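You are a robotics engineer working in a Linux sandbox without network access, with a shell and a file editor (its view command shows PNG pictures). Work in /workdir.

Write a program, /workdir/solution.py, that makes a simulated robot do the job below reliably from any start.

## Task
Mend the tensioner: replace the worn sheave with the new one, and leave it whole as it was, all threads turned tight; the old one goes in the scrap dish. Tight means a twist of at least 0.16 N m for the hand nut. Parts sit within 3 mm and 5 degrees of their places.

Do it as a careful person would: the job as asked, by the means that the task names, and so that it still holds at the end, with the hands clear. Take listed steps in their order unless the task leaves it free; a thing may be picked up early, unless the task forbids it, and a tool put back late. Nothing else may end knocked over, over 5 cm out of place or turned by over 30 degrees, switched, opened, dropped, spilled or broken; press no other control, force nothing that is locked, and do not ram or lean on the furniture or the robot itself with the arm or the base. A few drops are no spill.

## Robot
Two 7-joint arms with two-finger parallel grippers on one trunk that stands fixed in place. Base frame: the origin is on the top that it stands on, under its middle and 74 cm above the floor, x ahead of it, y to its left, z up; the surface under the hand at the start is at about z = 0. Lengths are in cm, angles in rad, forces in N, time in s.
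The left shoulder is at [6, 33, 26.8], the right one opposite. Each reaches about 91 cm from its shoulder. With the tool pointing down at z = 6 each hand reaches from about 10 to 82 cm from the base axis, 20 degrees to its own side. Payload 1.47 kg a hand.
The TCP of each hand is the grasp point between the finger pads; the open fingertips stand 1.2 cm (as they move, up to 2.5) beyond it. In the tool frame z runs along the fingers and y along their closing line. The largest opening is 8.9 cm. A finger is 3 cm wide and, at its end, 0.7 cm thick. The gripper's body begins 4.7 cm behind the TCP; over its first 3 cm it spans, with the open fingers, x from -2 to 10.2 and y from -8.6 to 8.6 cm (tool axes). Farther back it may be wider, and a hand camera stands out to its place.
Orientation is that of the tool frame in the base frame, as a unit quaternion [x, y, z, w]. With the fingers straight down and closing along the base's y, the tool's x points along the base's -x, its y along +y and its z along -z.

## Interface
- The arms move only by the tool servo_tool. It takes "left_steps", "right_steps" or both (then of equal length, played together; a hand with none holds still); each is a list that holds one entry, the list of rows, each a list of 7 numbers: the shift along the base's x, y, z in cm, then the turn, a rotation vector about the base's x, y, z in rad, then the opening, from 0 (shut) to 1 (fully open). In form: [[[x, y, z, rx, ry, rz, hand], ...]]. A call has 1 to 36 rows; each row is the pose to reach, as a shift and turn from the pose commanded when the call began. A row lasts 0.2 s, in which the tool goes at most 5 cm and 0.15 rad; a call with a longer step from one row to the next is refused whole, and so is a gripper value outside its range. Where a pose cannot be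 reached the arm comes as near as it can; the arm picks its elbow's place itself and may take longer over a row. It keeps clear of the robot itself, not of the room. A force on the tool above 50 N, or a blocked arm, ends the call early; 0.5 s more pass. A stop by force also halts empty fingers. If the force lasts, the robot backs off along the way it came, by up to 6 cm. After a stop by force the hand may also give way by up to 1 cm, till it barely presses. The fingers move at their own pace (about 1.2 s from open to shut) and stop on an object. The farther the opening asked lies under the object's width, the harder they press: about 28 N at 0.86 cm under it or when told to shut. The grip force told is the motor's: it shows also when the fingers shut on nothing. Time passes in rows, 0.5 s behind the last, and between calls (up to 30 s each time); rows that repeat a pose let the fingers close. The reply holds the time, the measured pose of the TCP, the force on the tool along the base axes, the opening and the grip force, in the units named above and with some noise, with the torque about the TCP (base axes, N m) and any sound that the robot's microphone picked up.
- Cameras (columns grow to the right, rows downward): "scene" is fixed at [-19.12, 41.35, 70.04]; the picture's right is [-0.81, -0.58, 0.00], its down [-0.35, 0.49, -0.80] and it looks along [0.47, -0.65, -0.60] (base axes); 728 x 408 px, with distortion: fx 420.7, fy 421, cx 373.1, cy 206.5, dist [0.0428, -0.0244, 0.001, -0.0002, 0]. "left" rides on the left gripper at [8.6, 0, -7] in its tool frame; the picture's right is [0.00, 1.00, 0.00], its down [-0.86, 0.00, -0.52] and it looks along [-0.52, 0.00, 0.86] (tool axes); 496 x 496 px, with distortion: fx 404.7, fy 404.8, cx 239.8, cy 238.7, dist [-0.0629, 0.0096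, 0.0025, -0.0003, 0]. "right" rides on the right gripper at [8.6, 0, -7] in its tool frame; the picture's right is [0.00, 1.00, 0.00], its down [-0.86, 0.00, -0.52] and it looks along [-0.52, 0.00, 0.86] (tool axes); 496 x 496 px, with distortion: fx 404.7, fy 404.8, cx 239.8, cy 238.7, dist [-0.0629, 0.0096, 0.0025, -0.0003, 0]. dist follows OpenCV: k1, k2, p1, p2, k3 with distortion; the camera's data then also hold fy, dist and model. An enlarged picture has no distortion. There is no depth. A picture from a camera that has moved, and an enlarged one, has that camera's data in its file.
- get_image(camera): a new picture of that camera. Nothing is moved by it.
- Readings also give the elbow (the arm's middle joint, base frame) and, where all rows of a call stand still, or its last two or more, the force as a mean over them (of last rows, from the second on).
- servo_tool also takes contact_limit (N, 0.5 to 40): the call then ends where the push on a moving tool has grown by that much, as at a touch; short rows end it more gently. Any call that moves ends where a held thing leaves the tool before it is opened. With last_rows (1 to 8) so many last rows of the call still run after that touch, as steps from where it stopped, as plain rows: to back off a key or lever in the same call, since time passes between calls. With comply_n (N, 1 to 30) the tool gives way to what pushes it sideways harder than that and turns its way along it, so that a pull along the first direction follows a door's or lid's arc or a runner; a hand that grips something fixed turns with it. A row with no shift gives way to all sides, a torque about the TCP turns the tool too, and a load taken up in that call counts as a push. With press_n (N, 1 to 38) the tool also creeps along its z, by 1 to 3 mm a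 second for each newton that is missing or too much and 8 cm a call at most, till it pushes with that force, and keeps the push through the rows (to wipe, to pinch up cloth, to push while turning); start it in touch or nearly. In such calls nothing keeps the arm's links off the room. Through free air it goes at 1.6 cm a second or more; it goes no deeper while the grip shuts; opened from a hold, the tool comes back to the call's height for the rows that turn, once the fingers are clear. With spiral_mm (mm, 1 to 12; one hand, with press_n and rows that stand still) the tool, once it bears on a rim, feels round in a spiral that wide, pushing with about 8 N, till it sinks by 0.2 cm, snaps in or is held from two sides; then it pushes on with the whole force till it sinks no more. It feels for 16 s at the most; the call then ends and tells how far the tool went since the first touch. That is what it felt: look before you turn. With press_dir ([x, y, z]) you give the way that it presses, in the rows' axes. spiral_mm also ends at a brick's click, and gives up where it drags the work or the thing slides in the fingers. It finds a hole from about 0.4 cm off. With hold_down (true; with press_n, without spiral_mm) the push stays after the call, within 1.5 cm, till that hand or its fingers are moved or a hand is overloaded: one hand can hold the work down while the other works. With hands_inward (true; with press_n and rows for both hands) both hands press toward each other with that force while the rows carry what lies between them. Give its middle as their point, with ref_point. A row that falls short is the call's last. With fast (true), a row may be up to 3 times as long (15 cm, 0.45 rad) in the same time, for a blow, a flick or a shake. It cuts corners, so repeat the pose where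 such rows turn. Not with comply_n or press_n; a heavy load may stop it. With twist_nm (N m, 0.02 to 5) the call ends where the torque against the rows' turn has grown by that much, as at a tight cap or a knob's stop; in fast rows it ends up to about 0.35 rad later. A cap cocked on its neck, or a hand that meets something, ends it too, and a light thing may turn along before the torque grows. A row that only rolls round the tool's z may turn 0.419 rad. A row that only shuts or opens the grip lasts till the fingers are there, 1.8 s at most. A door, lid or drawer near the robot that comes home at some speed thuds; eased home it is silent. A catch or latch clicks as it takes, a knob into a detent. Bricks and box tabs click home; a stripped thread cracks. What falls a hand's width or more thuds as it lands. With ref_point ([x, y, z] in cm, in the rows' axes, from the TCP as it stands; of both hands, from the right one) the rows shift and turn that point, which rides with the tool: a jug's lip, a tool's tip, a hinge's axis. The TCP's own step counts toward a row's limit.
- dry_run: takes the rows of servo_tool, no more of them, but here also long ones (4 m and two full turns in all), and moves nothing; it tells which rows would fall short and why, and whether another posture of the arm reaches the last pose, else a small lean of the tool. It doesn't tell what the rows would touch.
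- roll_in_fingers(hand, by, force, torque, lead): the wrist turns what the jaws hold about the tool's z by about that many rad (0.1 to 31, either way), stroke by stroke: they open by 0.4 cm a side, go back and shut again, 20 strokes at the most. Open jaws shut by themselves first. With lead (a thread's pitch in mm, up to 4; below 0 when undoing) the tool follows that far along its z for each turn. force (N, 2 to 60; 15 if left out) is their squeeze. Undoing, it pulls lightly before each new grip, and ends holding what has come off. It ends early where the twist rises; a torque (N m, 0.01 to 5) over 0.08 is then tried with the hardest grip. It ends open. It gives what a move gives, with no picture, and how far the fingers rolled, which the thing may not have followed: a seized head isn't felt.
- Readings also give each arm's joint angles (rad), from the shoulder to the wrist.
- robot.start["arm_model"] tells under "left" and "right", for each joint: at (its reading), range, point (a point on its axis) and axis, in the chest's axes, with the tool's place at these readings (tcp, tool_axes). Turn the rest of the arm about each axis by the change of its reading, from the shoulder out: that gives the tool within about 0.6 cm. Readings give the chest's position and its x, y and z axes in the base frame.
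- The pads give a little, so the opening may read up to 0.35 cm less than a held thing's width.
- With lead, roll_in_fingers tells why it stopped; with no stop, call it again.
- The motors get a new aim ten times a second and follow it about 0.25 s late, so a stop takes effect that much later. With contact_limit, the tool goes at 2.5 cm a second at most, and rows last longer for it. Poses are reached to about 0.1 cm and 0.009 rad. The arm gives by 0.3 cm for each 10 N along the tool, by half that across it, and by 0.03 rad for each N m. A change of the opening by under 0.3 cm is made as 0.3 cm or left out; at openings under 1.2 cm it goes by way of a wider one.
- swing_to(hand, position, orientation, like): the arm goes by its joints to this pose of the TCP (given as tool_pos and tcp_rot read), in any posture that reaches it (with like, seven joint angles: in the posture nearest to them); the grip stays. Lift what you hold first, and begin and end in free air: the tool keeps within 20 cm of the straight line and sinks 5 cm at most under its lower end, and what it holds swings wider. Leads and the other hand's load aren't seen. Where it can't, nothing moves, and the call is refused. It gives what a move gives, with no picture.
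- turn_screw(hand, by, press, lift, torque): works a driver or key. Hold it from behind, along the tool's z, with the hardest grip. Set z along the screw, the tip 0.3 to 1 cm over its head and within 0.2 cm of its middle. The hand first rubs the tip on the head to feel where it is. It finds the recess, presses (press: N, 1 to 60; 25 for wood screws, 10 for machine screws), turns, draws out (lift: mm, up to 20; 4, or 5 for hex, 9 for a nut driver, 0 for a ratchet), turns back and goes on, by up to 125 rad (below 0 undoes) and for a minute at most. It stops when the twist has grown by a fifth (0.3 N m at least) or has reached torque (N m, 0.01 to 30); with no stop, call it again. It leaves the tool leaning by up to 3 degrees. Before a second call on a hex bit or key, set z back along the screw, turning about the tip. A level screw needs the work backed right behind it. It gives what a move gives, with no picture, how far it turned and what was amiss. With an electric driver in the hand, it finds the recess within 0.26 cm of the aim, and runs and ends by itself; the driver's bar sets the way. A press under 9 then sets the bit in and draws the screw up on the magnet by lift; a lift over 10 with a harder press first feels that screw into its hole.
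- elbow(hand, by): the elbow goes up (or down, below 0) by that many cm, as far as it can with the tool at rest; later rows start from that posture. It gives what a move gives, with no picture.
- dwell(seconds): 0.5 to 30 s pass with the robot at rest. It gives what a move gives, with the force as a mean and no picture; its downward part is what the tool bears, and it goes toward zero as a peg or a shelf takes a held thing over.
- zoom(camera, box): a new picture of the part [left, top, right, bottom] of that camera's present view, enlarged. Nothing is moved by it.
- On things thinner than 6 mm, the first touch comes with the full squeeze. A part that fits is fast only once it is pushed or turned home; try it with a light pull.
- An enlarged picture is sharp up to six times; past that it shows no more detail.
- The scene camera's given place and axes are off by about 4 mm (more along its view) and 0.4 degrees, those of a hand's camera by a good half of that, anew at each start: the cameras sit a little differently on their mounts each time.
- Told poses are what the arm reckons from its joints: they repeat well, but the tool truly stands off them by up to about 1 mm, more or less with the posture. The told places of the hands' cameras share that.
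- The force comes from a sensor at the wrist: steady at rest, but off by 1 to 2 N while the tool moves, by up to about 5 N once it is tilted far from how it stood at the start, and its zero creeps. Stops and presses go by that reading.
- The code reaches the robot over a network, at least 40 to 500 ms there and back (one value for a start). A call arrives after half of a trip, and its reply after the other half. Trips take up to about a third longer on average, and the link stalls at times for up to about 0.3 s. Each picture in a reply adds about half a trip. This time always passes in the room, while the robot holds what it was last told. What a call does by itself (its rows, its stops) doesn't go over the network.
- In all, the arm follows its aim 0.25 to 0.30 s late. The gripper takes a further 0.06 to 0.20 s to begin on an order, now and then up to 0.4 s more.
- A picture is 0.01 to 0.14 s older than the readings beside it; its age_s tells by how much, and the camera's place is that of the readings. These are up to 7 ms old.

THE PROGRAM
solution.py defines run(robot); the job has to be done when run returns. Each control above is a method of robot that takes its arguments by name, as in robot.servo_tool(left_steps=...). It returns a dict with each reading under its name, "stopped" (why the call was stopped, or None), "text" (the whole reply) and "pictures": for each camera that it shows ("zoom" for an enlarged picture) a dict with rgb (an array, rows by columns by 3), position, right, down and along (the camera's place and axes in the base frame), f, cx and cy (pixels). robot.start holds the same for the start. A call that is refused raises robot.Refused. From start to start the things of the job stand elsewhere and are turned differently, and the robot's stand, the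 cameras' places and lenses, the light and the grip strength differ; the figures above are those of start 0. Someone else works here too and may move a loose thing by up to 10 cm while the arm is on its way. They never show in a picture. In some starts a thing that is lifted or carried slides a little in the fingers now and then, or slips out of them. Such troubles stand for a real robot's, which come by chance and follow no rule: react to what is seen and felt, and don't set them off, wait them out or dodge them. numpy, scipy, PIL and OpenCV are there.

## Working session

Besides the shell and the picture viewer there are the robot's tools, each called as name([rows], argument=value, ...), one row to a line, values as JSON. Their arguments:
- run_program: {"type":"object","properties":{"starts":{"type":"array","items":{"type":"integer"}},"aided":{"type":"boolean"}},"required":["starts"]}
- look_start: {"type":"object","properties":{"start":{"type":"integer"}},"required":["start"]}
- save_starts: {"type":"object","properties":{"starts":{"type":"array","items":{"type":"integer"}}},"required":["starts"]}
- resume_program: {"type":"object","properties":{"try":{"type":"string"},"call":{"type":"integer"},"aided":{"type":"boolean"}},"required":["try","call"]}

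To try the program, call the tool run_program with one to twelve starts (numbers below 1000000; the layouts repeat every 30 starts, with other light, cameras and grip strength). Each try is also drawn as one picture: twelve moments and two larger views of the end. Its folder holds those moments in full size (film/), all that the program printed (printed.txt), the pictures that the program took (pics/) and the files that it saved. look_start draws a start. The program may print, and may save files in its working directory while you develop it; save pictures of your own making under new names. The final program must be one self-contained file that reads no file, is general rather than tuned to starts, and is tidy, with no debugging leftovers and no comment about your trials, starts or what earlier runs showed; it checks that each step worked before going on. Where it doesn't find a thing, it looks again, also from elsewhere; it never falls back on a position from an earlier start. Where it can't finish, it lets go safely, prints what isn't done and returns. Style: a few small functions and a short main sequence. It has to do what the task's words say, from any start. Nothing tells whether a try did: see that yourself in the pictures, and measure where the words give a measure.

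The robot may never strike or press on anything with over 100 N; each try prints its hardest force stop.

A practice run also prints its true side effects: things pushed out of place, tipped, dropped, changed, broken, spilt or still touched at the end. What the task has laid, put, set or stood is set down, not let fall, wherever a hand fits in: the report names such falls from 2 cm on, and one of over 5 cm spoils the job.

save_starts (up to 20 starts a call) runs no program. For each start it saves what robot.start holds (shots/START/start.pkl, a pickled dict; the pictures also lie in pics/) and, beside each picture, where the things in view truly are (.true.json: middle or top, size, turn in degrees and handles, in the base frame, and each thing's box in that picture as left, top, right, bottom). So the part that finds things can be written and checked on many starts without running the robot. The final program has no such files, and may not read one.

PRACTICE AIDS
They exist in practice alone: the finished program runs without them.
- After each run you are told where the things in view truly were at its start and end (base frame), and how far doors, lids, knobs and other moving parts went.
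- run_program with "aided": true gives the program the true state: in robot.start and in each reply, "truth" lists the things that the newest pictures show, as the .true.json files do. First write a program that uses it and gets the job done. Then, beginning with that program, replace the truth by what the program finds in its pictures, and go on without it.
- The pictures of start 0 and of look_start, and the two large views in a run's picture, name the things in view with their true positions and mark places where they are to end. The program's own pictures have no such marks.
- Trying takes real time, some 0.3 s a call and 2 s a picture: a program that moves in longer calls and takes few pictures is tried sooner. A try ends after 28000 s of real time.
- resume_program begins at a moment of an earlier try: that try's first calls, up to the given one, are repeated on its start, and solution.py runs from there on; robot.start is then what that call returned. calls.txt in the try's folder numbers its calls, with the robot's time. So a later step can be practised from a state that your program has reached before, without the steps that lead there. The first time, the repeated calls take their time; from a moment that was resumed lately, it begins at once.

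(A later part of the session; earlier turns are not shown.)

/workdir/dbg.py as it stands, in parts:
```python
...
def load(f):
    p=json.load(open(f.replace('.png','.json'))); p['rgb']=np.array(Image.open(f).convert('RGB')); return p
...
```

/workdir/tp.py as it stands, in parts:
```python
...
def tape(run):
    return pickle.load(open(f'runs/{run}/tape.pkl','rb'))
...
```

```bash
cd /workdir && echo == 78; awk '/RETRY the spacer slipped/{f=1} f' runs/028_start78/log.txt | head -70 | cut -c1-260; echo; echo == 63;  grep -n -B12 -A50 "RETRY the sheave slipped" runs/028_start63/log.txt | cut -c1-260
```

```text
== 78
[237 559s 1957r] RETRY the spacer slipped out of the fingers [41.73  2.99  8.64]
[240 563s 1967r] travel right [42.   3.  42.5] 0.0 0.0 [29 29 29 30 31 32 31 32 31 33 36 38 40 42] [-0.74 -0.67  1.66  2.36  0.26  0.42  0.93]
[260 598s 2064r] find spacer 6.7 None 0.0
[260 598s 2064r] find spacer 5.8 None 0.0
[260 598s 2065r] find spacer 0.0 [42.5  4.5  0. ] 0.5
[260 598s 2065r] suits right [42.5  4.5  0. ] 1.64 2.0
[260 598s 2065r] approach [ 0.63 -0.6  -0.4  -0.42 -1.6   0.    1.11 -0.8   0.62 -0.57 -0.6   0.9 ]
[260 598s 2065r] travel right [42.5   4.5   3.35] -0.8 0.62 [42 39 36 33 32 32 32 30 29 29 29 29 29] [ 0.01  0.4   1.15  1.09 -0.38  1.87  0.23]
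[264 614s 2105r] measure spacer [42.54  4.37 -0.11  0.  ] 0.83 off [ 0.04 -0.13 -0.11]
[266 616s 2110r] measure spacer [42.52  4.38 -0.11  0.  ] 0.84 off [ 0.02 -0.12 -0.11]
[267 619s 2118r] grasp [ 0.04 -0.02  0.04] [-0.3  0.6 -0.7] None
[268 621s 2123r] shut 2.16 [ 0.05 -0.02  0.04] [-0.4  0.5 -0.6]
[268 621s 2123r] travel right [ 22.87 -19.93  16.79] -1.68 0.62 [ 3  3 17 17 17 17 17 15  5 12 15 17 17 17] [-1.17 -0.78  2.19  2.34  0.4   0.07  0.86]
[271 627s 2153r] measure spacer [ 22.85 -19.97  16.5    0.  ] 0.76 off [-0.05 -0.09 -0.07]
[274 638s 2198r] lower [ 22.92 -19.91   8.21] [ 2.1 -1.7 -1.6] stopped in row 3 (right hand): the force on the tool changed by as muc
[275]   >> the right tool went since the first touch: [0.07, -0.01, 0.0] | stopped in row 3 (right hand): it sank and bears again, or is held from two sides; the commanded pose is now the measured one
[275 648s 2252r] spiral [ 22.96 -19.89   6.73] [-0.9 -0.2 -0.2]
[276 649s 2260r] lower [ 22.97 -19.89   6.73] [-0.4 -0.2 -0.2] stopped in row 3 (right hand): the force on the tool changed by as muc
[278 652s 2268r] suits right [ -4.48 -51.     0.  ] 3.28 -5.5
[278 652s 2268r] travel right [ -4.48 -51.     4.25] -2.0 0.62 [18 18 18 18 18 18 24 28 29 29 29 29 29 29 29 29 29 29 29 29 29 29 29 29 29 29 29] [ 0.03 -1.19  1.26  2.84  0.52  1.23  1.55]
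[281 662s 2294r] measure sheave [ -4.66 -50.87  -0.01   0.  ] 0.94 off [-0.18  0.14 -0.01]
[282 665s 2302r] grasp [-0.02  0.08  0.02] [ 0.1  0.2 -0.7] None
[283 667s 2307r] shut 3.36 [-0.01  0.1   0.02] [ 0.4  0.5 -0.4]
[283 667s 2307r] travel right [ 22.87 -19.93  17.67] -1.68 0.62 [ 4  4  4  4  4  4  6  6  6  6  9 10 12 12 12 12 12 12 12 12 10 10 12 18 18 18 18] [-2.02 -0.08  0.32  2.81 -0.49  0.95  2.78]
[286 674s 2330r] measure sheave [ 22.75 -19.79  16.61   0.  ] 0.85 off [-0.18  0.16 -0.  ]
[289 686s 2364r] lower [ 23.04 -20.07   7.61] [-0.1 -0.6  0. ] stopped in row 7 (right hand): the force on the tool changed by as muc
[291 689s 2371r] suits right [28.48 12.02  0.  ] 3.08 3.73
[291 689s 2371r] travel right [28.48 12.02  3.35] -0.8 0.62 [18 18 18 18 18 18 18 18 18 18 18 18 18 18 18 18] [ 0.2  -0.98  1.04  2.85  0.23  1.18  1.77]
[294 695s 2385r] measure spacer [29.72 12.18 10.27  0.  ] 0.09 off [ 1.25  0.16 10.27]
[294 695s 2385r] RETRY the spacer isn't where it was [28.48 12.01  3.28]
[295 697s 2387r] travel right [28.5 12.  42.5] 0.0 0.0 [18 18 18 18 18 20 23 27 30 33 36 39 42] [-0.75 -0.57  2.    2.44 -0.19  0.12  1.28]
[315 732s 2456r] find spacer 9.4 None 0.0
[315 732s 2456r] find spacer 8.5 None 0.0
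[315 732s 2456r] find spacer 0.0 [36. 15.  0.] 0.43
[315 732s 2456r] suits right [36. 15.  0.] 0.8 2.73
[315 732s 2457r] suits left [36. 15.  0.] 2.73 0.8
[315 732s 2457r] travel right [ 35.  -33.   42.5] 0.0 0.0 [43 43 43 43 43 43 43 43 43 43 43 43 43 43 43 43 43 43 43 43 43 43 43 43 42] [ 0.43  0.29  0.89  1.13 -0.22  1.82  0.14]
[317 739s 2468r] approach [ 1.94 -0.6  -0.4   2.06 -0.4   0.    2.13 -1.    0.62  1.42 -1.    0.9 ]
[317 739s 2468r] travel left [36.   15.    3.35] -1.0 0.62 [42 40 38 36 34 32 30 28 26 24 22 20 18 18 18 18 18 18 18 18] [ 0.48 -0.56 -0.28  1.88 -0.16  1.81  0.2 ]
[320 750s 2489r] measure spacer [36.14 14.95 -0.49  0.  ] 0.82 off [ 0.14 -0.05 -0.49]
[322 752s 2493r] measure spacer [36.12 14.94 -0.51  0.  ] 0.79 off [ 0.12 -0.06 -0.51]
[323 755s 2499r] grasp [ 0.07  0.02 -0.  ] [ 0.2 -0.1  0.8] None
[324 757s 2502r] shut 2.21 [0.06 0.02 0.01] [0.1 0.  0.7]
[324 757s 2502r] spot spacer [57.  3.  0.] 0.0 4.08 4.08
[324 757s 2502r] travel left [57.    3.    3.46] 0.0 0.62 [3 3 3 3 3 3 3 3 3 3 3] [ 1.86 -0.65 -1.81  2.84 -0.12  0.12 -1.43]
[327 767s 2525r] laid [-0.02 -0.07  0.01] [0.4 0.  1. ] 2.21 stopped in row 25 (left hand): the force on the tool changed by as muc
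[329 769s 2530r] travel left [35.  33.  42.5] 0.0 0.0 [29 29 29 29 28 18 18 18 21 23 25 27 29 32 34 36 38 40 42] [ 2.97 -0.88 -2.07  2.    1.32 -0.7  -1.64]
[330]   >> left hand out of reach, approached as far as the arm can: row 29 (row 29: joint 5, 6, 7 at its end (1 is at the shoulder); short by 2.7 cm and 0.052 rad)
[331]   >> left hand out of reach, approached as far as the arm can: row 1 (row 1: joint 5, 6, 7 at its end (1 is at the shoulder); short by 1.2 cm and 0.017 rad)
[331 777s 2546r] RETRY the left hand fell short [ 35.   -32.92  42.58]
[332 778s 2548r] suits right [56.98  2.93  0.  ] 3.83 4.04
[333]   >> left hand out of reach, approached as far as the arm can: row 1 (row 1: joint 5, 6, 7 at its end (1 is at the shoulder); short by 1.2 cm and 0.017 rad)
[333 779s 2550r] RETRY the left hand fell short [ 35.01 -32.94  43.57]
[334 780s 2552r] suits right [56.98  2.93  0.  ] 3.83 4.04
[335]   >> left hand out of reach, approached as far as the arm can: row 1 (row 1: joint 5, 6, 7 at its end (1 is at the shoulder); short by 1.1 cm and 0.017 rad)
[335 781s 2553r] RETRY the left hand fell short [ 34.97 -32.94  44.52]
[336 782s 2555r] suits right [56.98  2.93  0.  ] 3.83 4.04
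[337]   >> left hand out of reach, approached as far as the arm can: row 1 (row 1: joint 5, 6, 7 at its end (1 is at the shoulder); short by 1.1 cm and 0.017 rad)
[337 783s 2557r] RETRY the left hand fell short [ 34.98 -32.93  45.58]
[338 785s 2559r] suits right [56.98  2.93  0.  ] 3.83 4.04
[339]   >> left hand out of reach, approached as far as the arm can: row 1 (row 1: joint 5, 6, 7 at its end (1 is at the shoulder); short by 1.1 cm and 0.017 rad)
[339 786s 2561r] RETRY the left hand fell short [ 35.05 -32.97  46.59]
[340 787s 2564r] suits right [56.98  2.93  0.  ] 3.83 4.04
[341]   >> left hand out of reach, approached as far as the arm can: row 1 (row 1: joint 5, 6, 7 at its end (1 is at the shoulder); short by 1.0 cm and 0.017 rad)
[341 788s 2565r] RETRY the left hand fell short [ 34.98 -32.96  47.58]
[342 789s 2568r] suits right [56.98  2.93  0.  ] 3.83 4.04
[343]   >> left hand out of reach, approached as far as the arm can: row 1 (row 1: joint 5, 6, 7 at its end (1 is at the shoulder); short by 1.0 cm and 0.017 rad)
[343 790s 2569r] RETRY the left hand fell short [ 34.97 -32.94  48.54]
[344 791s 2571r] suits right [56.98  2.93  0.  ] 3.83 4.04
[345]   >> left hand out of reach, approached as far as the arm can: row 1 (row 1: joint 5, 6, 7 at its end (1 is at the shoulder); short by 1.0 cm and 0.017 rad)

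== 63
43-[117 238s 860r] spot link [ 42. -42.   0.] 0.97 2.3 2.3
44-[117 238s 860r] travel right [ 42.   -42.     3.39] 0.97 0.0 [20 20 17 17 17 14  9  3  3  3  3  3] [ 0.14 -0.3   0.29  2.45  0.11  0.98 -0.42]
45-[120 248s 897r] laid [ 0.04 -0.01  0.49] [-0.3  0.1  0.4] 2.79 stopped in row 21 (right hand): the force on the tool changed by as mu
46-[122 251s 905r] travel right [ 37.49 -19.04  13.85] 0.97 0.62 [18 18 18 18 18 18 18 18 18 18 18 18] [-0.2  -0.   -0.05  2.6  -0.01  0.55 -0.97]
47-[125 256s 920r] measure sheave [ 37.51 -19.09  10.48   0.  ] 0.83 off [ 0.02 -0.05  0.18]
48-[125 256s 920r] colour 1.68
49-[126 258s 926r] grasp [0.06 0.05 0.07] [-0.2  0.3  0.6] None
50-[127 260s 938r] shut 3.32 [0.05 0.05 0.07] [-0.3  0.2  0.8]
51-[128 265s 959r] lifted [ 37.58 -19.04  16.2 ] [ 0.1  0.5 -0.6] 3.32
52-[128 265s 959r] spot sheave [ 49.5 -30.    0. ] 0.97 2.33 2.33
53-[128 265s 959r] travel right [ 49.5  -30.     4.42] 0.97 0.62 [18 18 18 18 18 13  7  4  4] [ 0.29 -0.55 -0.18  2.74  0.67  0.86 -1.69]
54-[129]   >> stopped in row 5 (right hand): the held thing left the tool; the commanded pose is now the measured one
55:[129 266s 966r] RETRY the sheave slipped out of the fingers [ 42.82 -22.72  17.89]
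56-[132 270s 976r] travel right [ 49.5 -30.   42.5] 0.0 0.0 [22 23 25 26 27 29 30 32 33 34 36 37 38 40 41 42] [ 0.23 -0.48 -0.23  2.56  0.61  0.93 -1.58]
57-[152 304s 1075r] find sheave 0.0 [ 41.5 -24.    0. ] 0.56
58-[152 304s 1075r] suits right [ 41.5 -24.    0. ] -0.57 -4.13
59-[152 304s 1075r] approach [-2.27 -0.6  -0.4  -2.55  2.    0.   -0.82  1.4   0.62 -1.3   1.4   0.9 ]
60-[152 304s 1075r] travel right [ 41.5  -24.     4.25] 1.4 0.62 [43 40 38 36 34 32 30 28 26 24 22 20 18 18 18 18 18 18 18 18] [-0.07 -0.06  0.13  1.46  0.01  1.74 -0.01]
61-[154 315s 1118r] RETRY the right hand fell short [ 41.6  -24.11   7.31]
62-[155 316s 1130r] travel right [ 48.  -31.5  42.5] 0.0 0.0 [18 18 18 18 18 18 19 21 23 24 26 28 30 32 33 35 37 39 41 42] [ 0.28 -0.07 -0.35  2.54  0.77  0.92 -2.27]
63-[175 352s 1240r] find sheave 0.0 [ 41.5 -23.5   0. ] 0.55
64-[175 352s 1241r] suits right [ 41.5 -23.5   0. ] -0.53 -4.13
65-[175 352s 1241r] approach [-2.27 -0.6  -0.4  -2.55  2.    0.   -1.06  2.    0.62 -1.66  2.    0.9 ]
66-[175 352s 1241r] travel right [ 41.5  -23.5    4.25] 2.0 0.62 [43 41 39 38 36 35 33 31 30 28 27 25 23 22 20 19 18 18 18 18 18 18 18 18 18] [-0.09 -0.11  0.11  1.52  0.01  1.74 -0.01]
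67-[177 365s 1290r] RETRY the right hand fell short [ 41.62 -23.57   5.24]
68-[178 366s 1303r] travel right [ 48.  -31.5  42.5] 0.0 0.0 [18 18 18 18 18 18 18 18 18 20 21 23 24 26 27 29 30 32 33 35 36 38 39 41 42] [ 0.19  0.2  -0.2   2.26  0.54  1.19 -2.62]
69-[198 403s 1417r] find sheave 0.0 [ 42.5 -24.    0. ] 0.59
70-[198 403s 1417r] suits right [ 42.5 -24.    0. ] -0.45 -4.13
71-[198 403s 1417r] approach [-2.27 -0.6  -0.4  -3.17 -0.6   0.   -2.2   0.8   0.62 -1.82  0.8   0.9 ]
72-[198 403s 1417r] travel right [ 42.5  -24.     4.25] 0.8 0.9 [43 40 38 35 33 31 28 26 23 21 19 18 18 18 18 18 18] [-0.09 -0.12  0.12  1.52  0.01  1.73 -0.02]
73-[200 412s 1449r] RETRY the right hand fell short [ 42.59 -24.01   8.18]
74-[201 414s 1460r] travel right [ 49.5 -30.   42.5] 0.0 0.0 [18 18 18 18 18 20 22 24 26 28 30 32 34 36 38 40 42] [ 0.96 -0.45 -1.07  2.82  1.23  0.45 -2.3 ]
75-[221 448s 1567r] find sheave 0.0 [ 42. -24.   0.] 0.59
76-[221 448s 1567r] suits right [ 42. -24.   0.] -0.45 -4.13
77-[221 448s 1567r] approach [-2.27 -0.6  -0.4  -3.66 -0.6   0.   -4.75  0.2   0.62 -5.14  0.2   0.9 ]
78-[221 448s 1567r] travel right [ 42.   -24.     4.25] -0.6 -0.4 [43 37 32 29 27 24 24 24] [-0.07 -0.06  0.13  1.46  0.    1.74 -0.01]
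79-[223 460s 1603r] RETRY the right hand fell short [ 42.15 -24.03   7.15]
80-[224 461s 1615r] travel right [ 48.  -31.5  42.5] 0.0 0.0 [23 23 23 27 28 33 38 42] [-0.03  0.13  0.17  2.23  0.19  1.15  0.39]
81-[244 495s 1712r] find sheave 0.0 [ 42.5 -24.    0. ] 0.58
82-[244 495s 1712r] suits right [ 42.5 -24.    0. ] -0.45 -4.13
83-[244 495s 1712r] approach [-3.95  0.2  -0.4  -4.39  0.2   0.   -4.59  0.2   0.62 -5.13  0.2   0.9 ]
84-[244 495s 1712r] travel right [ 42.5  -24.     4.25] 0.2 -0.4 [43 37 32 29 27 24 24 24] [-0.03 -0.12  0.06  1.53  0.01  1.73 -0.01]
85-[246 506s 1752r] RETRY the right hand fell short [ 42.68 -23.97   7.59]
86-[247 507s 1764r] travel right [ 49.5 -30.   42.5] 0.0 0.0 [24 24 24 29 28 33 38 42] [ 0.1   0.17  0.18  2.16 -0.09  1.22 -0.1 ]
87-[267 541s 1865r] find sheave 0.0 [ 42. -24.   0.] 0.59
88-[267 541s 1865r] suits right [ 42. -24.   0.] -0.45 -4.13
89-[267 541s 1865r] approach [-2.27 -0.6  -0.4  -2.55  2.    0.   -0.7   1.4   0.62 -1.23  1.2   0.9 ]
90-[267 541s 1865r] travel right [ 42.   -24.     4.25] 1.4 0.62 [43 41 39 36 34 32 30 28 26 24 22 20 18 18 18 18 18 18 18 18] [ 0.02 -0.06  0.05  1.46  0.    1.74  0.01]
91-[269 552s 1905r] RETRY the right hand fell short [ 42.1  -24.1    7.21]
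92-[270 554s 1916r] travel right [ 48.  -31.5  42.5] 0.0 0.0 [18 18 18 18 18 18 19 21 23 24 26 28 30 32 33 35 37 39 41 42] [ 0.45 -0.06 -0.51  2.53  0.76  0.92 -2.27]
93-[290 589s 2020r] find sheave 0.0 [ 42.5 -24.    0. ] 0.59
94-[290 589s 2020r] suits right [ 42.5 -24.    0. ] -0.45 -4.13
95-[290 589s 2020r] approach [-2.27 -0.6  -0.4  -2.77  2.2   0.   -0.7   1.4   0.62 -1.18  1.2   0.9 ]
96-[290 589s 2020r] travel right [ 42.5  -24.     4.25] 1.4 0.62 [42 40 38 36 34 32 30 28 26 24 22 20 18 18 18 18 18 18 18 18] [-0.01 -0.11  0.04  1.52  0.01  1.73  0.  ]
97-[292 600s 2054r] RETRY the right hand fell short [ 42.54 -23.98   7.14]
98-[293 601s 2063r] travel right [ 49.5 -30.   42.5] 0.0 0.0 [18 18 18 18 18 18 19 21 23 24 26 28 30 32 33 35 37 39 41 42] [ 0.47 -0.04 -0.53  2.51  0.78  0.92 -2.27]
99-[313 637s 2165r] find sheave 0.0 [ 42. -24.   0.] 0.59
100-[313 637s 2165r] suits right [ 42. -24.   0.] -0.45 -4.13
101-[313 637s 2165r] approach [-2.27 -0.6  -0.4  -2.55  2.    0.   -0.7   1.4   0.62 -1.23  1.2   0.9 ]
102-[313 637s 2165r] travel right [ 42.   -24.     4.25] 1.4 0.62 [43 40 38 36 34 32 30 28 26 24 22 20 18 18 18 18 18 18 18 18] [ 0.04 -0.06  0.02  1.46  0.    1.74  0.  ]
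103-[315 648s 2202r] RETRY the right hand fell short [ 42.13 -24.09   7.23]
104-[316 649s 2212r] travel right [ 48.  -31.5  42.5] 0.0 0.0 [18 18 18 18 18 18 19 21 23 24 26 28 30 32 33 35 37 39 41 42] [ 0.48 -0.05 -0.55  2.53  0.77  0.92 -2.27]
105-[336 684s 2309r] find sheave 0.0 [ 42.5 -24.    0. ] 0.59
```

```bash
cd /workdir && cat kin.py; python3 - <<'EOF'
import pickle, json
s=pickle.load(open('shots/0/start.pkl','rb'))
print(json.dumps(s['arm_model'],default=lambda x:x.tolist())[:2500])
EOF
cat > p1.py <<'EOF'
import pickle,glob,sys,numpy as np
from scipy.spatial.transform import Rotation
np.set_printoptions(precision=2,suppress=True,linewidth=200)
try: D=pickle.load(open('tmp/joints.pkl','rb'))
except Exception: D={}
for f in sorted(glob.glob('runs/02[4-9]*/tape.pkl')+glob.glob('runs/0[3-9]*/tape.pkl')):
    k=f.split('/')[1]
    if k in D: continue
    t=pickle.load(open(f,'rb'))
    D[k]=[{a:b for a,b in r.items() if a not in('pictures','truth','arm_model')} for r in t]
pickle.dump(D,open('tmp/joints.pkl','wb'))
if __name__=='__main__':
  for k,t in D.items():
    if sys.argv[1:] and not k.startswith(sys.argv[1]): continue
    out=[]
    for side in('left','right'):
        q=np.array([r[side+'_joint angles'] for r in t if side+'_joint angles' in r]); e=np.array([r[side+'_elbow'] for r in t if side+'_elbow' in r])
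        out.append('%s |j1|%.1f j2 %.1f..%.1f |j3|%.1f |j5|%.1f j6>%.2f elbow z>%.0f'%(side[0],abs(q[:,0]).max(),q[:,1].min(),q[:,1].max(),abs(q[:,2]).max(),abs(q[:,4]).max(),q[:,5].min(),e[:,2].min()))
    print(k.ljust(12),' | '.join(out))
EOF
python3 p1.py
```

```text
import numpy as np, pickle
from scipy.spatial.transform import Rotation as Rot
from scipy.optimize import least_squares
np.set_printoptions(precision=2, suppress=True, linewidth=200)
st=pickle.load(open('shots/0/start.pkl','rb'))
class K:
    def __init__(s,side):
        m=st['arm_model'][side]; s.m=m
        s.at=np.array(m['at']); s.rng=np.array(m['range']); s.pt=np.array(m['point'])+[0,0,26.8]; s.ax=np.array(m['axis'])
        s.tcp=np.array(m['tcp'])+[0,0,26.8]; s.R=np.array(m['tool_axes']).T
    def fk(s,q):
        R=np.eye(3); t=np.zeros(3); pts=[]; axs=[]
        for i in range(7):
            pts.append(R@s.pt[i]+t); axs.append(R@s.ax[i])
            Ri=Rot.from_rotvec(s.ax[i]/np.linalg.norm(s.ax[i])*(q[i]-s.at[i])).as_matrix()
            t=R@(s.pt[i]-Ri@s.pt[i])+t; R=R@Ri
        return R@s.tcp+t, R@s.R, np.array(pts), np.array(axs)
if __name__=='__main__':
    for side in ('left','right'):
        k=K(side); p,R,pts,axs=k.fk(np.zeros(7)); print(side,p,R,pts,axs,sep='\n')
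{"left": {"at": [0.75817, -0.07714, 0.15795, 1.49941, 0.01222, 1.7174, -2.2239], "range": [[-3.05433, 3.05433], [-2.02458, 2.05949], [-3.05433, 3.05433], [-0.05236, 3.15905], [-3.05433, 3.05433], [-1.65806, 3.10669], [-3.05433, 3.05433]], "point": [[6.0, 33.0, 0.0], [6.0, 33.0, 0.0], [4.36, 34.55, 29.22], [7.55, 30.4, 29.62], [27.37, 4.34, 42.32], [27.37, 4.34, 42.32], [31.99, -1.7, 32.63]], "axis": [[0.0, 0.0, -1.0], [0.6876, 0.7261, 0.0], [0.056, -0.053, -0.997], [0.7929, 0.6092, 0.0121], [-0.6012, 0.7855, -0.1471], [0.7941, 0.6078, 0.0], [-0.0006, 0.0008, 1.0]], "slides": [false, false, false, false, false, false, false], "tcp": [32.0, -1.71, 17.65], "tool_axes": [[-1.0, -0.0002, -0.0006], [-0.0002, 1.0, -0.0008], [0.0006, -0.0008, -1.0]]}, "right": {"at": [-1.07844, -0.38624, 0.41626, 1.91498, 0.15272, 1.58232, 2.45481], "range": [[-3.05433, 3.05433], [-2.02458, 2.05949], [-3.05433, 3.05433], [-0.05236, 3.15905], [-3.05433, 3.05433], [-1.65806, 3.10669], [-3.05433, 3.05433]], "point": [[6.0, -33.0, 0.0], [6.0, -33.0, 0.0], [0.78, -23.27, 27.14], [4.76, -26.19, 28.95], [31.89, -46.97, 37.01], [31.89, -46.97, 37.01], [37.76, -51.8, 27.32]], "axis": [[0.0, 0.0, 1.0], [0.8813, 0.4726, 0.0], [-0.1781, 0.332, 0.9263], [0.629, 0.7623, -0.1523], [0.7724, -0.635, 0.0117], [0.6351, 0.7725, -0.0002], [0.0, -0.0003, -1.0]], "slides": [false, false, false, false, false, false, false], "tcp": [37.76, -51.8, 12.34], "tool_axes": [[-1.0, 0.0013, 0.0], [0.0013, 1.0, -0.0003], [0.0, -0.0003, -1.0]]}}
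024_start10  l |j1|1.1 j2 0.1..0.2 |j3|0.3 |j5|0.1 j6>1.44 elbow z>54 | r |j1|1.1 j2 -0.5..-0.4 |j3|0.5 |j5|0.2 j6>1.51 elbow z>54
024_start11  l |j1|0.8 j2 0.1..0.1 |j3|0.2 |j5|0.0 j6>1.62 elbow z>55 | r |j1|1.0 j2 -0.6..-0.4 |j3|0.5 |j5|0.3 j6>1.65 elbow z>54
024_start15  l |j1|0.9 j2 -0.5..-0.4 |j3|0.5 |j5|0.2 j6>1.49 elbow z>55 | r |j1|0.8 j2 -0.2..-0.2 |j3|0.3 |j5|0.1 j6>1.63 elbow z>56
024_start16  l |j1|0.7 j2 -0.3..-0.2 |j3|0.7 |j5|0.2 j6>1.56 elbow z>56 | r |j1|1.1 j2 -0.8..-0.6 |j3|0.4 |j5|0.3 j6>1.69 elbow z>51
024_start18  l |j1|0.8 j2 0.0..0.1 |j3|0.1 |j5|0.0 j6>1.59 elbow z>55 | r |j1|1.0 j2 -0.6..-0.5 |j3|0.4 |j5|0.3 j6>1.76 elbow z>53
024_start19  l |j1|1.1 j2 -0.4..-0.3 |j3|0.4 |j5|0.2 j6>1.62 elbow z>55 | r |j1|1.0 j2 -0.4..-0.3 |j3|0.3 |j5|0.1 j6>1.68 elbow z>56
024_start2   l |j1|1.1 j2 0.1..0.3 |j3|0.3 |j5|0.1 j6>1.46 elbow z>54 | r |j1|1.0 j2 -0.4..-0.3 |j3|0.4 |j5|0.1 j6>1.66 elbow z>56
024_start20  l |j1|0.7 j2 -0.3..-0.2 |j3|0.6 |j5|0.1 j6>1.60 elbow z>56 | r |j1|0.9 j2 -0.6..-0.5 |j3|0.4 |j5|0.2 j6>1.78 elbow z>54
024_start21  l |j1|0.6 j2 -0.2..-0.1 |j3|0.3 |j5|0.0 j6>1.34 elbow z>56 | r |j1|1.1 j2 -0.4..-0.3 |j3|0.6 |j5|0.3 j6>1.56 elbow z>55
024_start23  l |j1|0.7 j2 0.1..0.1 |j3|0.2 |j5|0.0 j6>1.68 elbow z>55 | r |j1|1.2 j2 -0.4..-0.3 |j3|0.6 |j5|0.2 j6>1.62 elbow z>55
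024_start24  l |j1|0.7 j2 0.0..0.1 |j3|0.2 |j5|0.0 j6>1.66 elbow z>56 | r |j1|0.9 j2 -0.6..-0.5 |j3|0.4 |j5|0.2 j6>1.65 elbow z>53
024_start8   l |j1|0.8 j2 0.0..0.1 |j3|0.2 |j5|0.0 j6>1.59 elbow z>55 | r |j1|1.0 j2 -0.7..-0.5 |j3|0.4 |j5|0.3 j6>1.67 elbow z>53
025_start26  l |j1|0.7 j2 0.0..0.1 |j3|0.2 |j5|0.0 j6>1.54 elbow z>55 | r |j1|1.0 j2 -0.6..-0.5 |j3|0.4 |j5|0.2 j6>1.76 elbow z>54
025_start27  l |j1|0.8 j2 -0.1..-0.0 |j3|0.3 |j5|0.0 j6>1.49 elbow z>56 | r |j1|1.2 j2 -0.2..-0.2 |j3|0.6 |j5|0.1 j6>1.70 elbow z>56
025_start28  l |j1|0.7 j2 0.0..0.1 |j3|0.2 |j5|0.0 j6>1.61 elbow z>55 | r |j1|0.9 j2 -0.9..-0.6 |j3|0.5 |j5|0.5 j6>1.76 elbow z>48
025_start29  l |j1|0.8 j2 -0.0..0.0 |j3|0.3 |j5|0.0 j6>1.56 elbow z>56 | r |j1|1.1 j2 -0.4..-0.2 |j3|0.5 |j5|0.2 j6>1.61 elbow z>56
026_start30  l |j1|3.1 j2 -0.8..0.5 |j3|1.9 |j5|2.1 j6>-0.43 elbow z>50 | r |j1|1.4 j2 -0.9..0.5 |j3|1.6 |j5|0.5 j6>-0.42 elbow z>47
026_start33  l |j1|0.8 j2 -0.6..-0.1 |j3|0.4 |j5|0.1 j6>1.72 elbow z>54 | r |j1|1.1 j2 -0.7..0.7 |j3|1.1 |j5|1.5 j6>0.43 elbow z>46
026_start35  l |j1|1.8 j2 -0.6..0.8 |j3|1.9 |j5|2.4 j6>-0.63 elbow z>44 | r |j1|1.0 j2 -0.6..-0.3 |j3|0.3 |j5|0.1 j6>1.70 elbow z>54
026_start36  l |j1|2.9 j2 -0.9..0.6 |j3|2.2 |j5|2.5 j6>-0.73 elbow z>48 | r |j1|1.6 j2 -1.1..-0.1 |j3|1.6 |j5|0.7 j6>0.84 elbow z>43
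026_start42  l |j1|0.8 j2 -0.6..-0.0 |j3|0.3 |j5|0.1 j6>1.63 elbow z>54 | r |j1|1.5 j2 -1.5..0.8 |j3|2.0 |j5|1.5 j6>0.42 elbow z>32
026_start48  l |j1|0.9 j2 -0.6..-0.0 |j3|0.2 |j5|0.1 j6>1.62 elbow z>54 | r |j1|2.9 j2 -1.9..1.0 |j3|2.2 |j5|1.3 j6>-0.78 elbow z>22
027_start0   l |j1|3.0 j2 -1.1..1.2 |j3|2.5 |j5|2.1 j6>0.17 elbow z>37 | r |j1|1.4 j2 -1.0..0.7 |j3|2.2 |j5|0.8 j6>0.41 elbow z>46
027_start14  l |j1|1.5 j2 -0.8..0.9 |j3|2.0 |j5|2.0 j6>-0.57 elbow z>41 | r |j1|1.2 j2 -0.8..0.3 |j3|0.6 |j5|0.4 j6>1.63 elbow z>51
027_start2   l |j1|1.1 j2 -0.6..0.3 |j3|0.3 |j5|0.2 j6>1.46 elbow z>54 | r |j1|3.1 j2 -1.6..0.3 |j3|1.8 |j5|2.3 j6>0.41 elbow z>28
027_start21  l |j1|1.1 j2 -1.0..0.8 |j3|1.1 |j5|1.6 j6>-0.26 elbow z>44 | r |j1|1.1 j2 -0.6..-0.3 |j3|0.6 |j5|0.3 j6>1.56 elbow z>54
027_start5   l |j1|1.6 j2 -0.8..0.7 |j3|1.1 |j5|2.1 j6>0.21 elbow z>45 | r |j1|1.0 j2 -0.6..-0.2 |j3|0.3 |j5|0.1 j6>1.50 elbow z>54
027_start7   l |j1|1.3 j2 -0.6..0.3 |j3|0.5 |j5|0.2 j6>1.54 elbow z>53 | r |j1|2.2 j2 -1.3..0.9 |j3|2.5 |j5|1.2 j6>0.38 elbow z>38
028_start60  l |j1|1.8 j2 -1.1..0.6 |j3|2.3 |j5|3.1 j6>-1.66 elbow z>36 | r |j1|1.0 j2 -0.6..-0.4 |j3|0.5 |j5|0.3 j6>1.61 elbow z>54
028_start62  l |j1|0.8 j2 -0.6..0.1 |j3|0.2 |j5|0.1 j6>1.69 elbow z>54 | r |j1|2.9 j2 -1.5..1.5 |j3|2.5 |j5|1.6 j6>-0.05 elbow z>32
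028_start63  l |j1|0.8 j2 -0.6..-0.0 |j3|0.3 |j5|0.1 j6>1.58 elbow z>54 | r |j1|1.1 j2 -0.7..0.2 |j3|1.1 |j5|1.3 j6>0.38 elbow z>51
028_start72  l |j1|0.8 j2 -0.5..-0.0 |j3|0.3 |j5|0.1 j6>1.59 elbow z>54 | r |j1|3.0 j2 -1.7..0.9 |j3|2.0 |j5|1.5 j6>0.26 elbow z>23
028_start78  l |j1|3.1 j2 -1.0..0.4 |j3|2.2 |j5|3.1 j6>-1.66 elbow z>42 | r |j1|2.1 j2 -1.7..0.7 |j3|2.2 |j5|1.5 j6>-0.75 elbow z>22
028_start80  l |j1|3.1 j2 -0.8..1.5 |j3|2.8 |j5|2.8 j6>-0.65 elbow z>29 | r |j1|1.3 j2 -1.0..0.8 |j3|1.5 |j5|0.9 j6>0.33 elbow z>44
```

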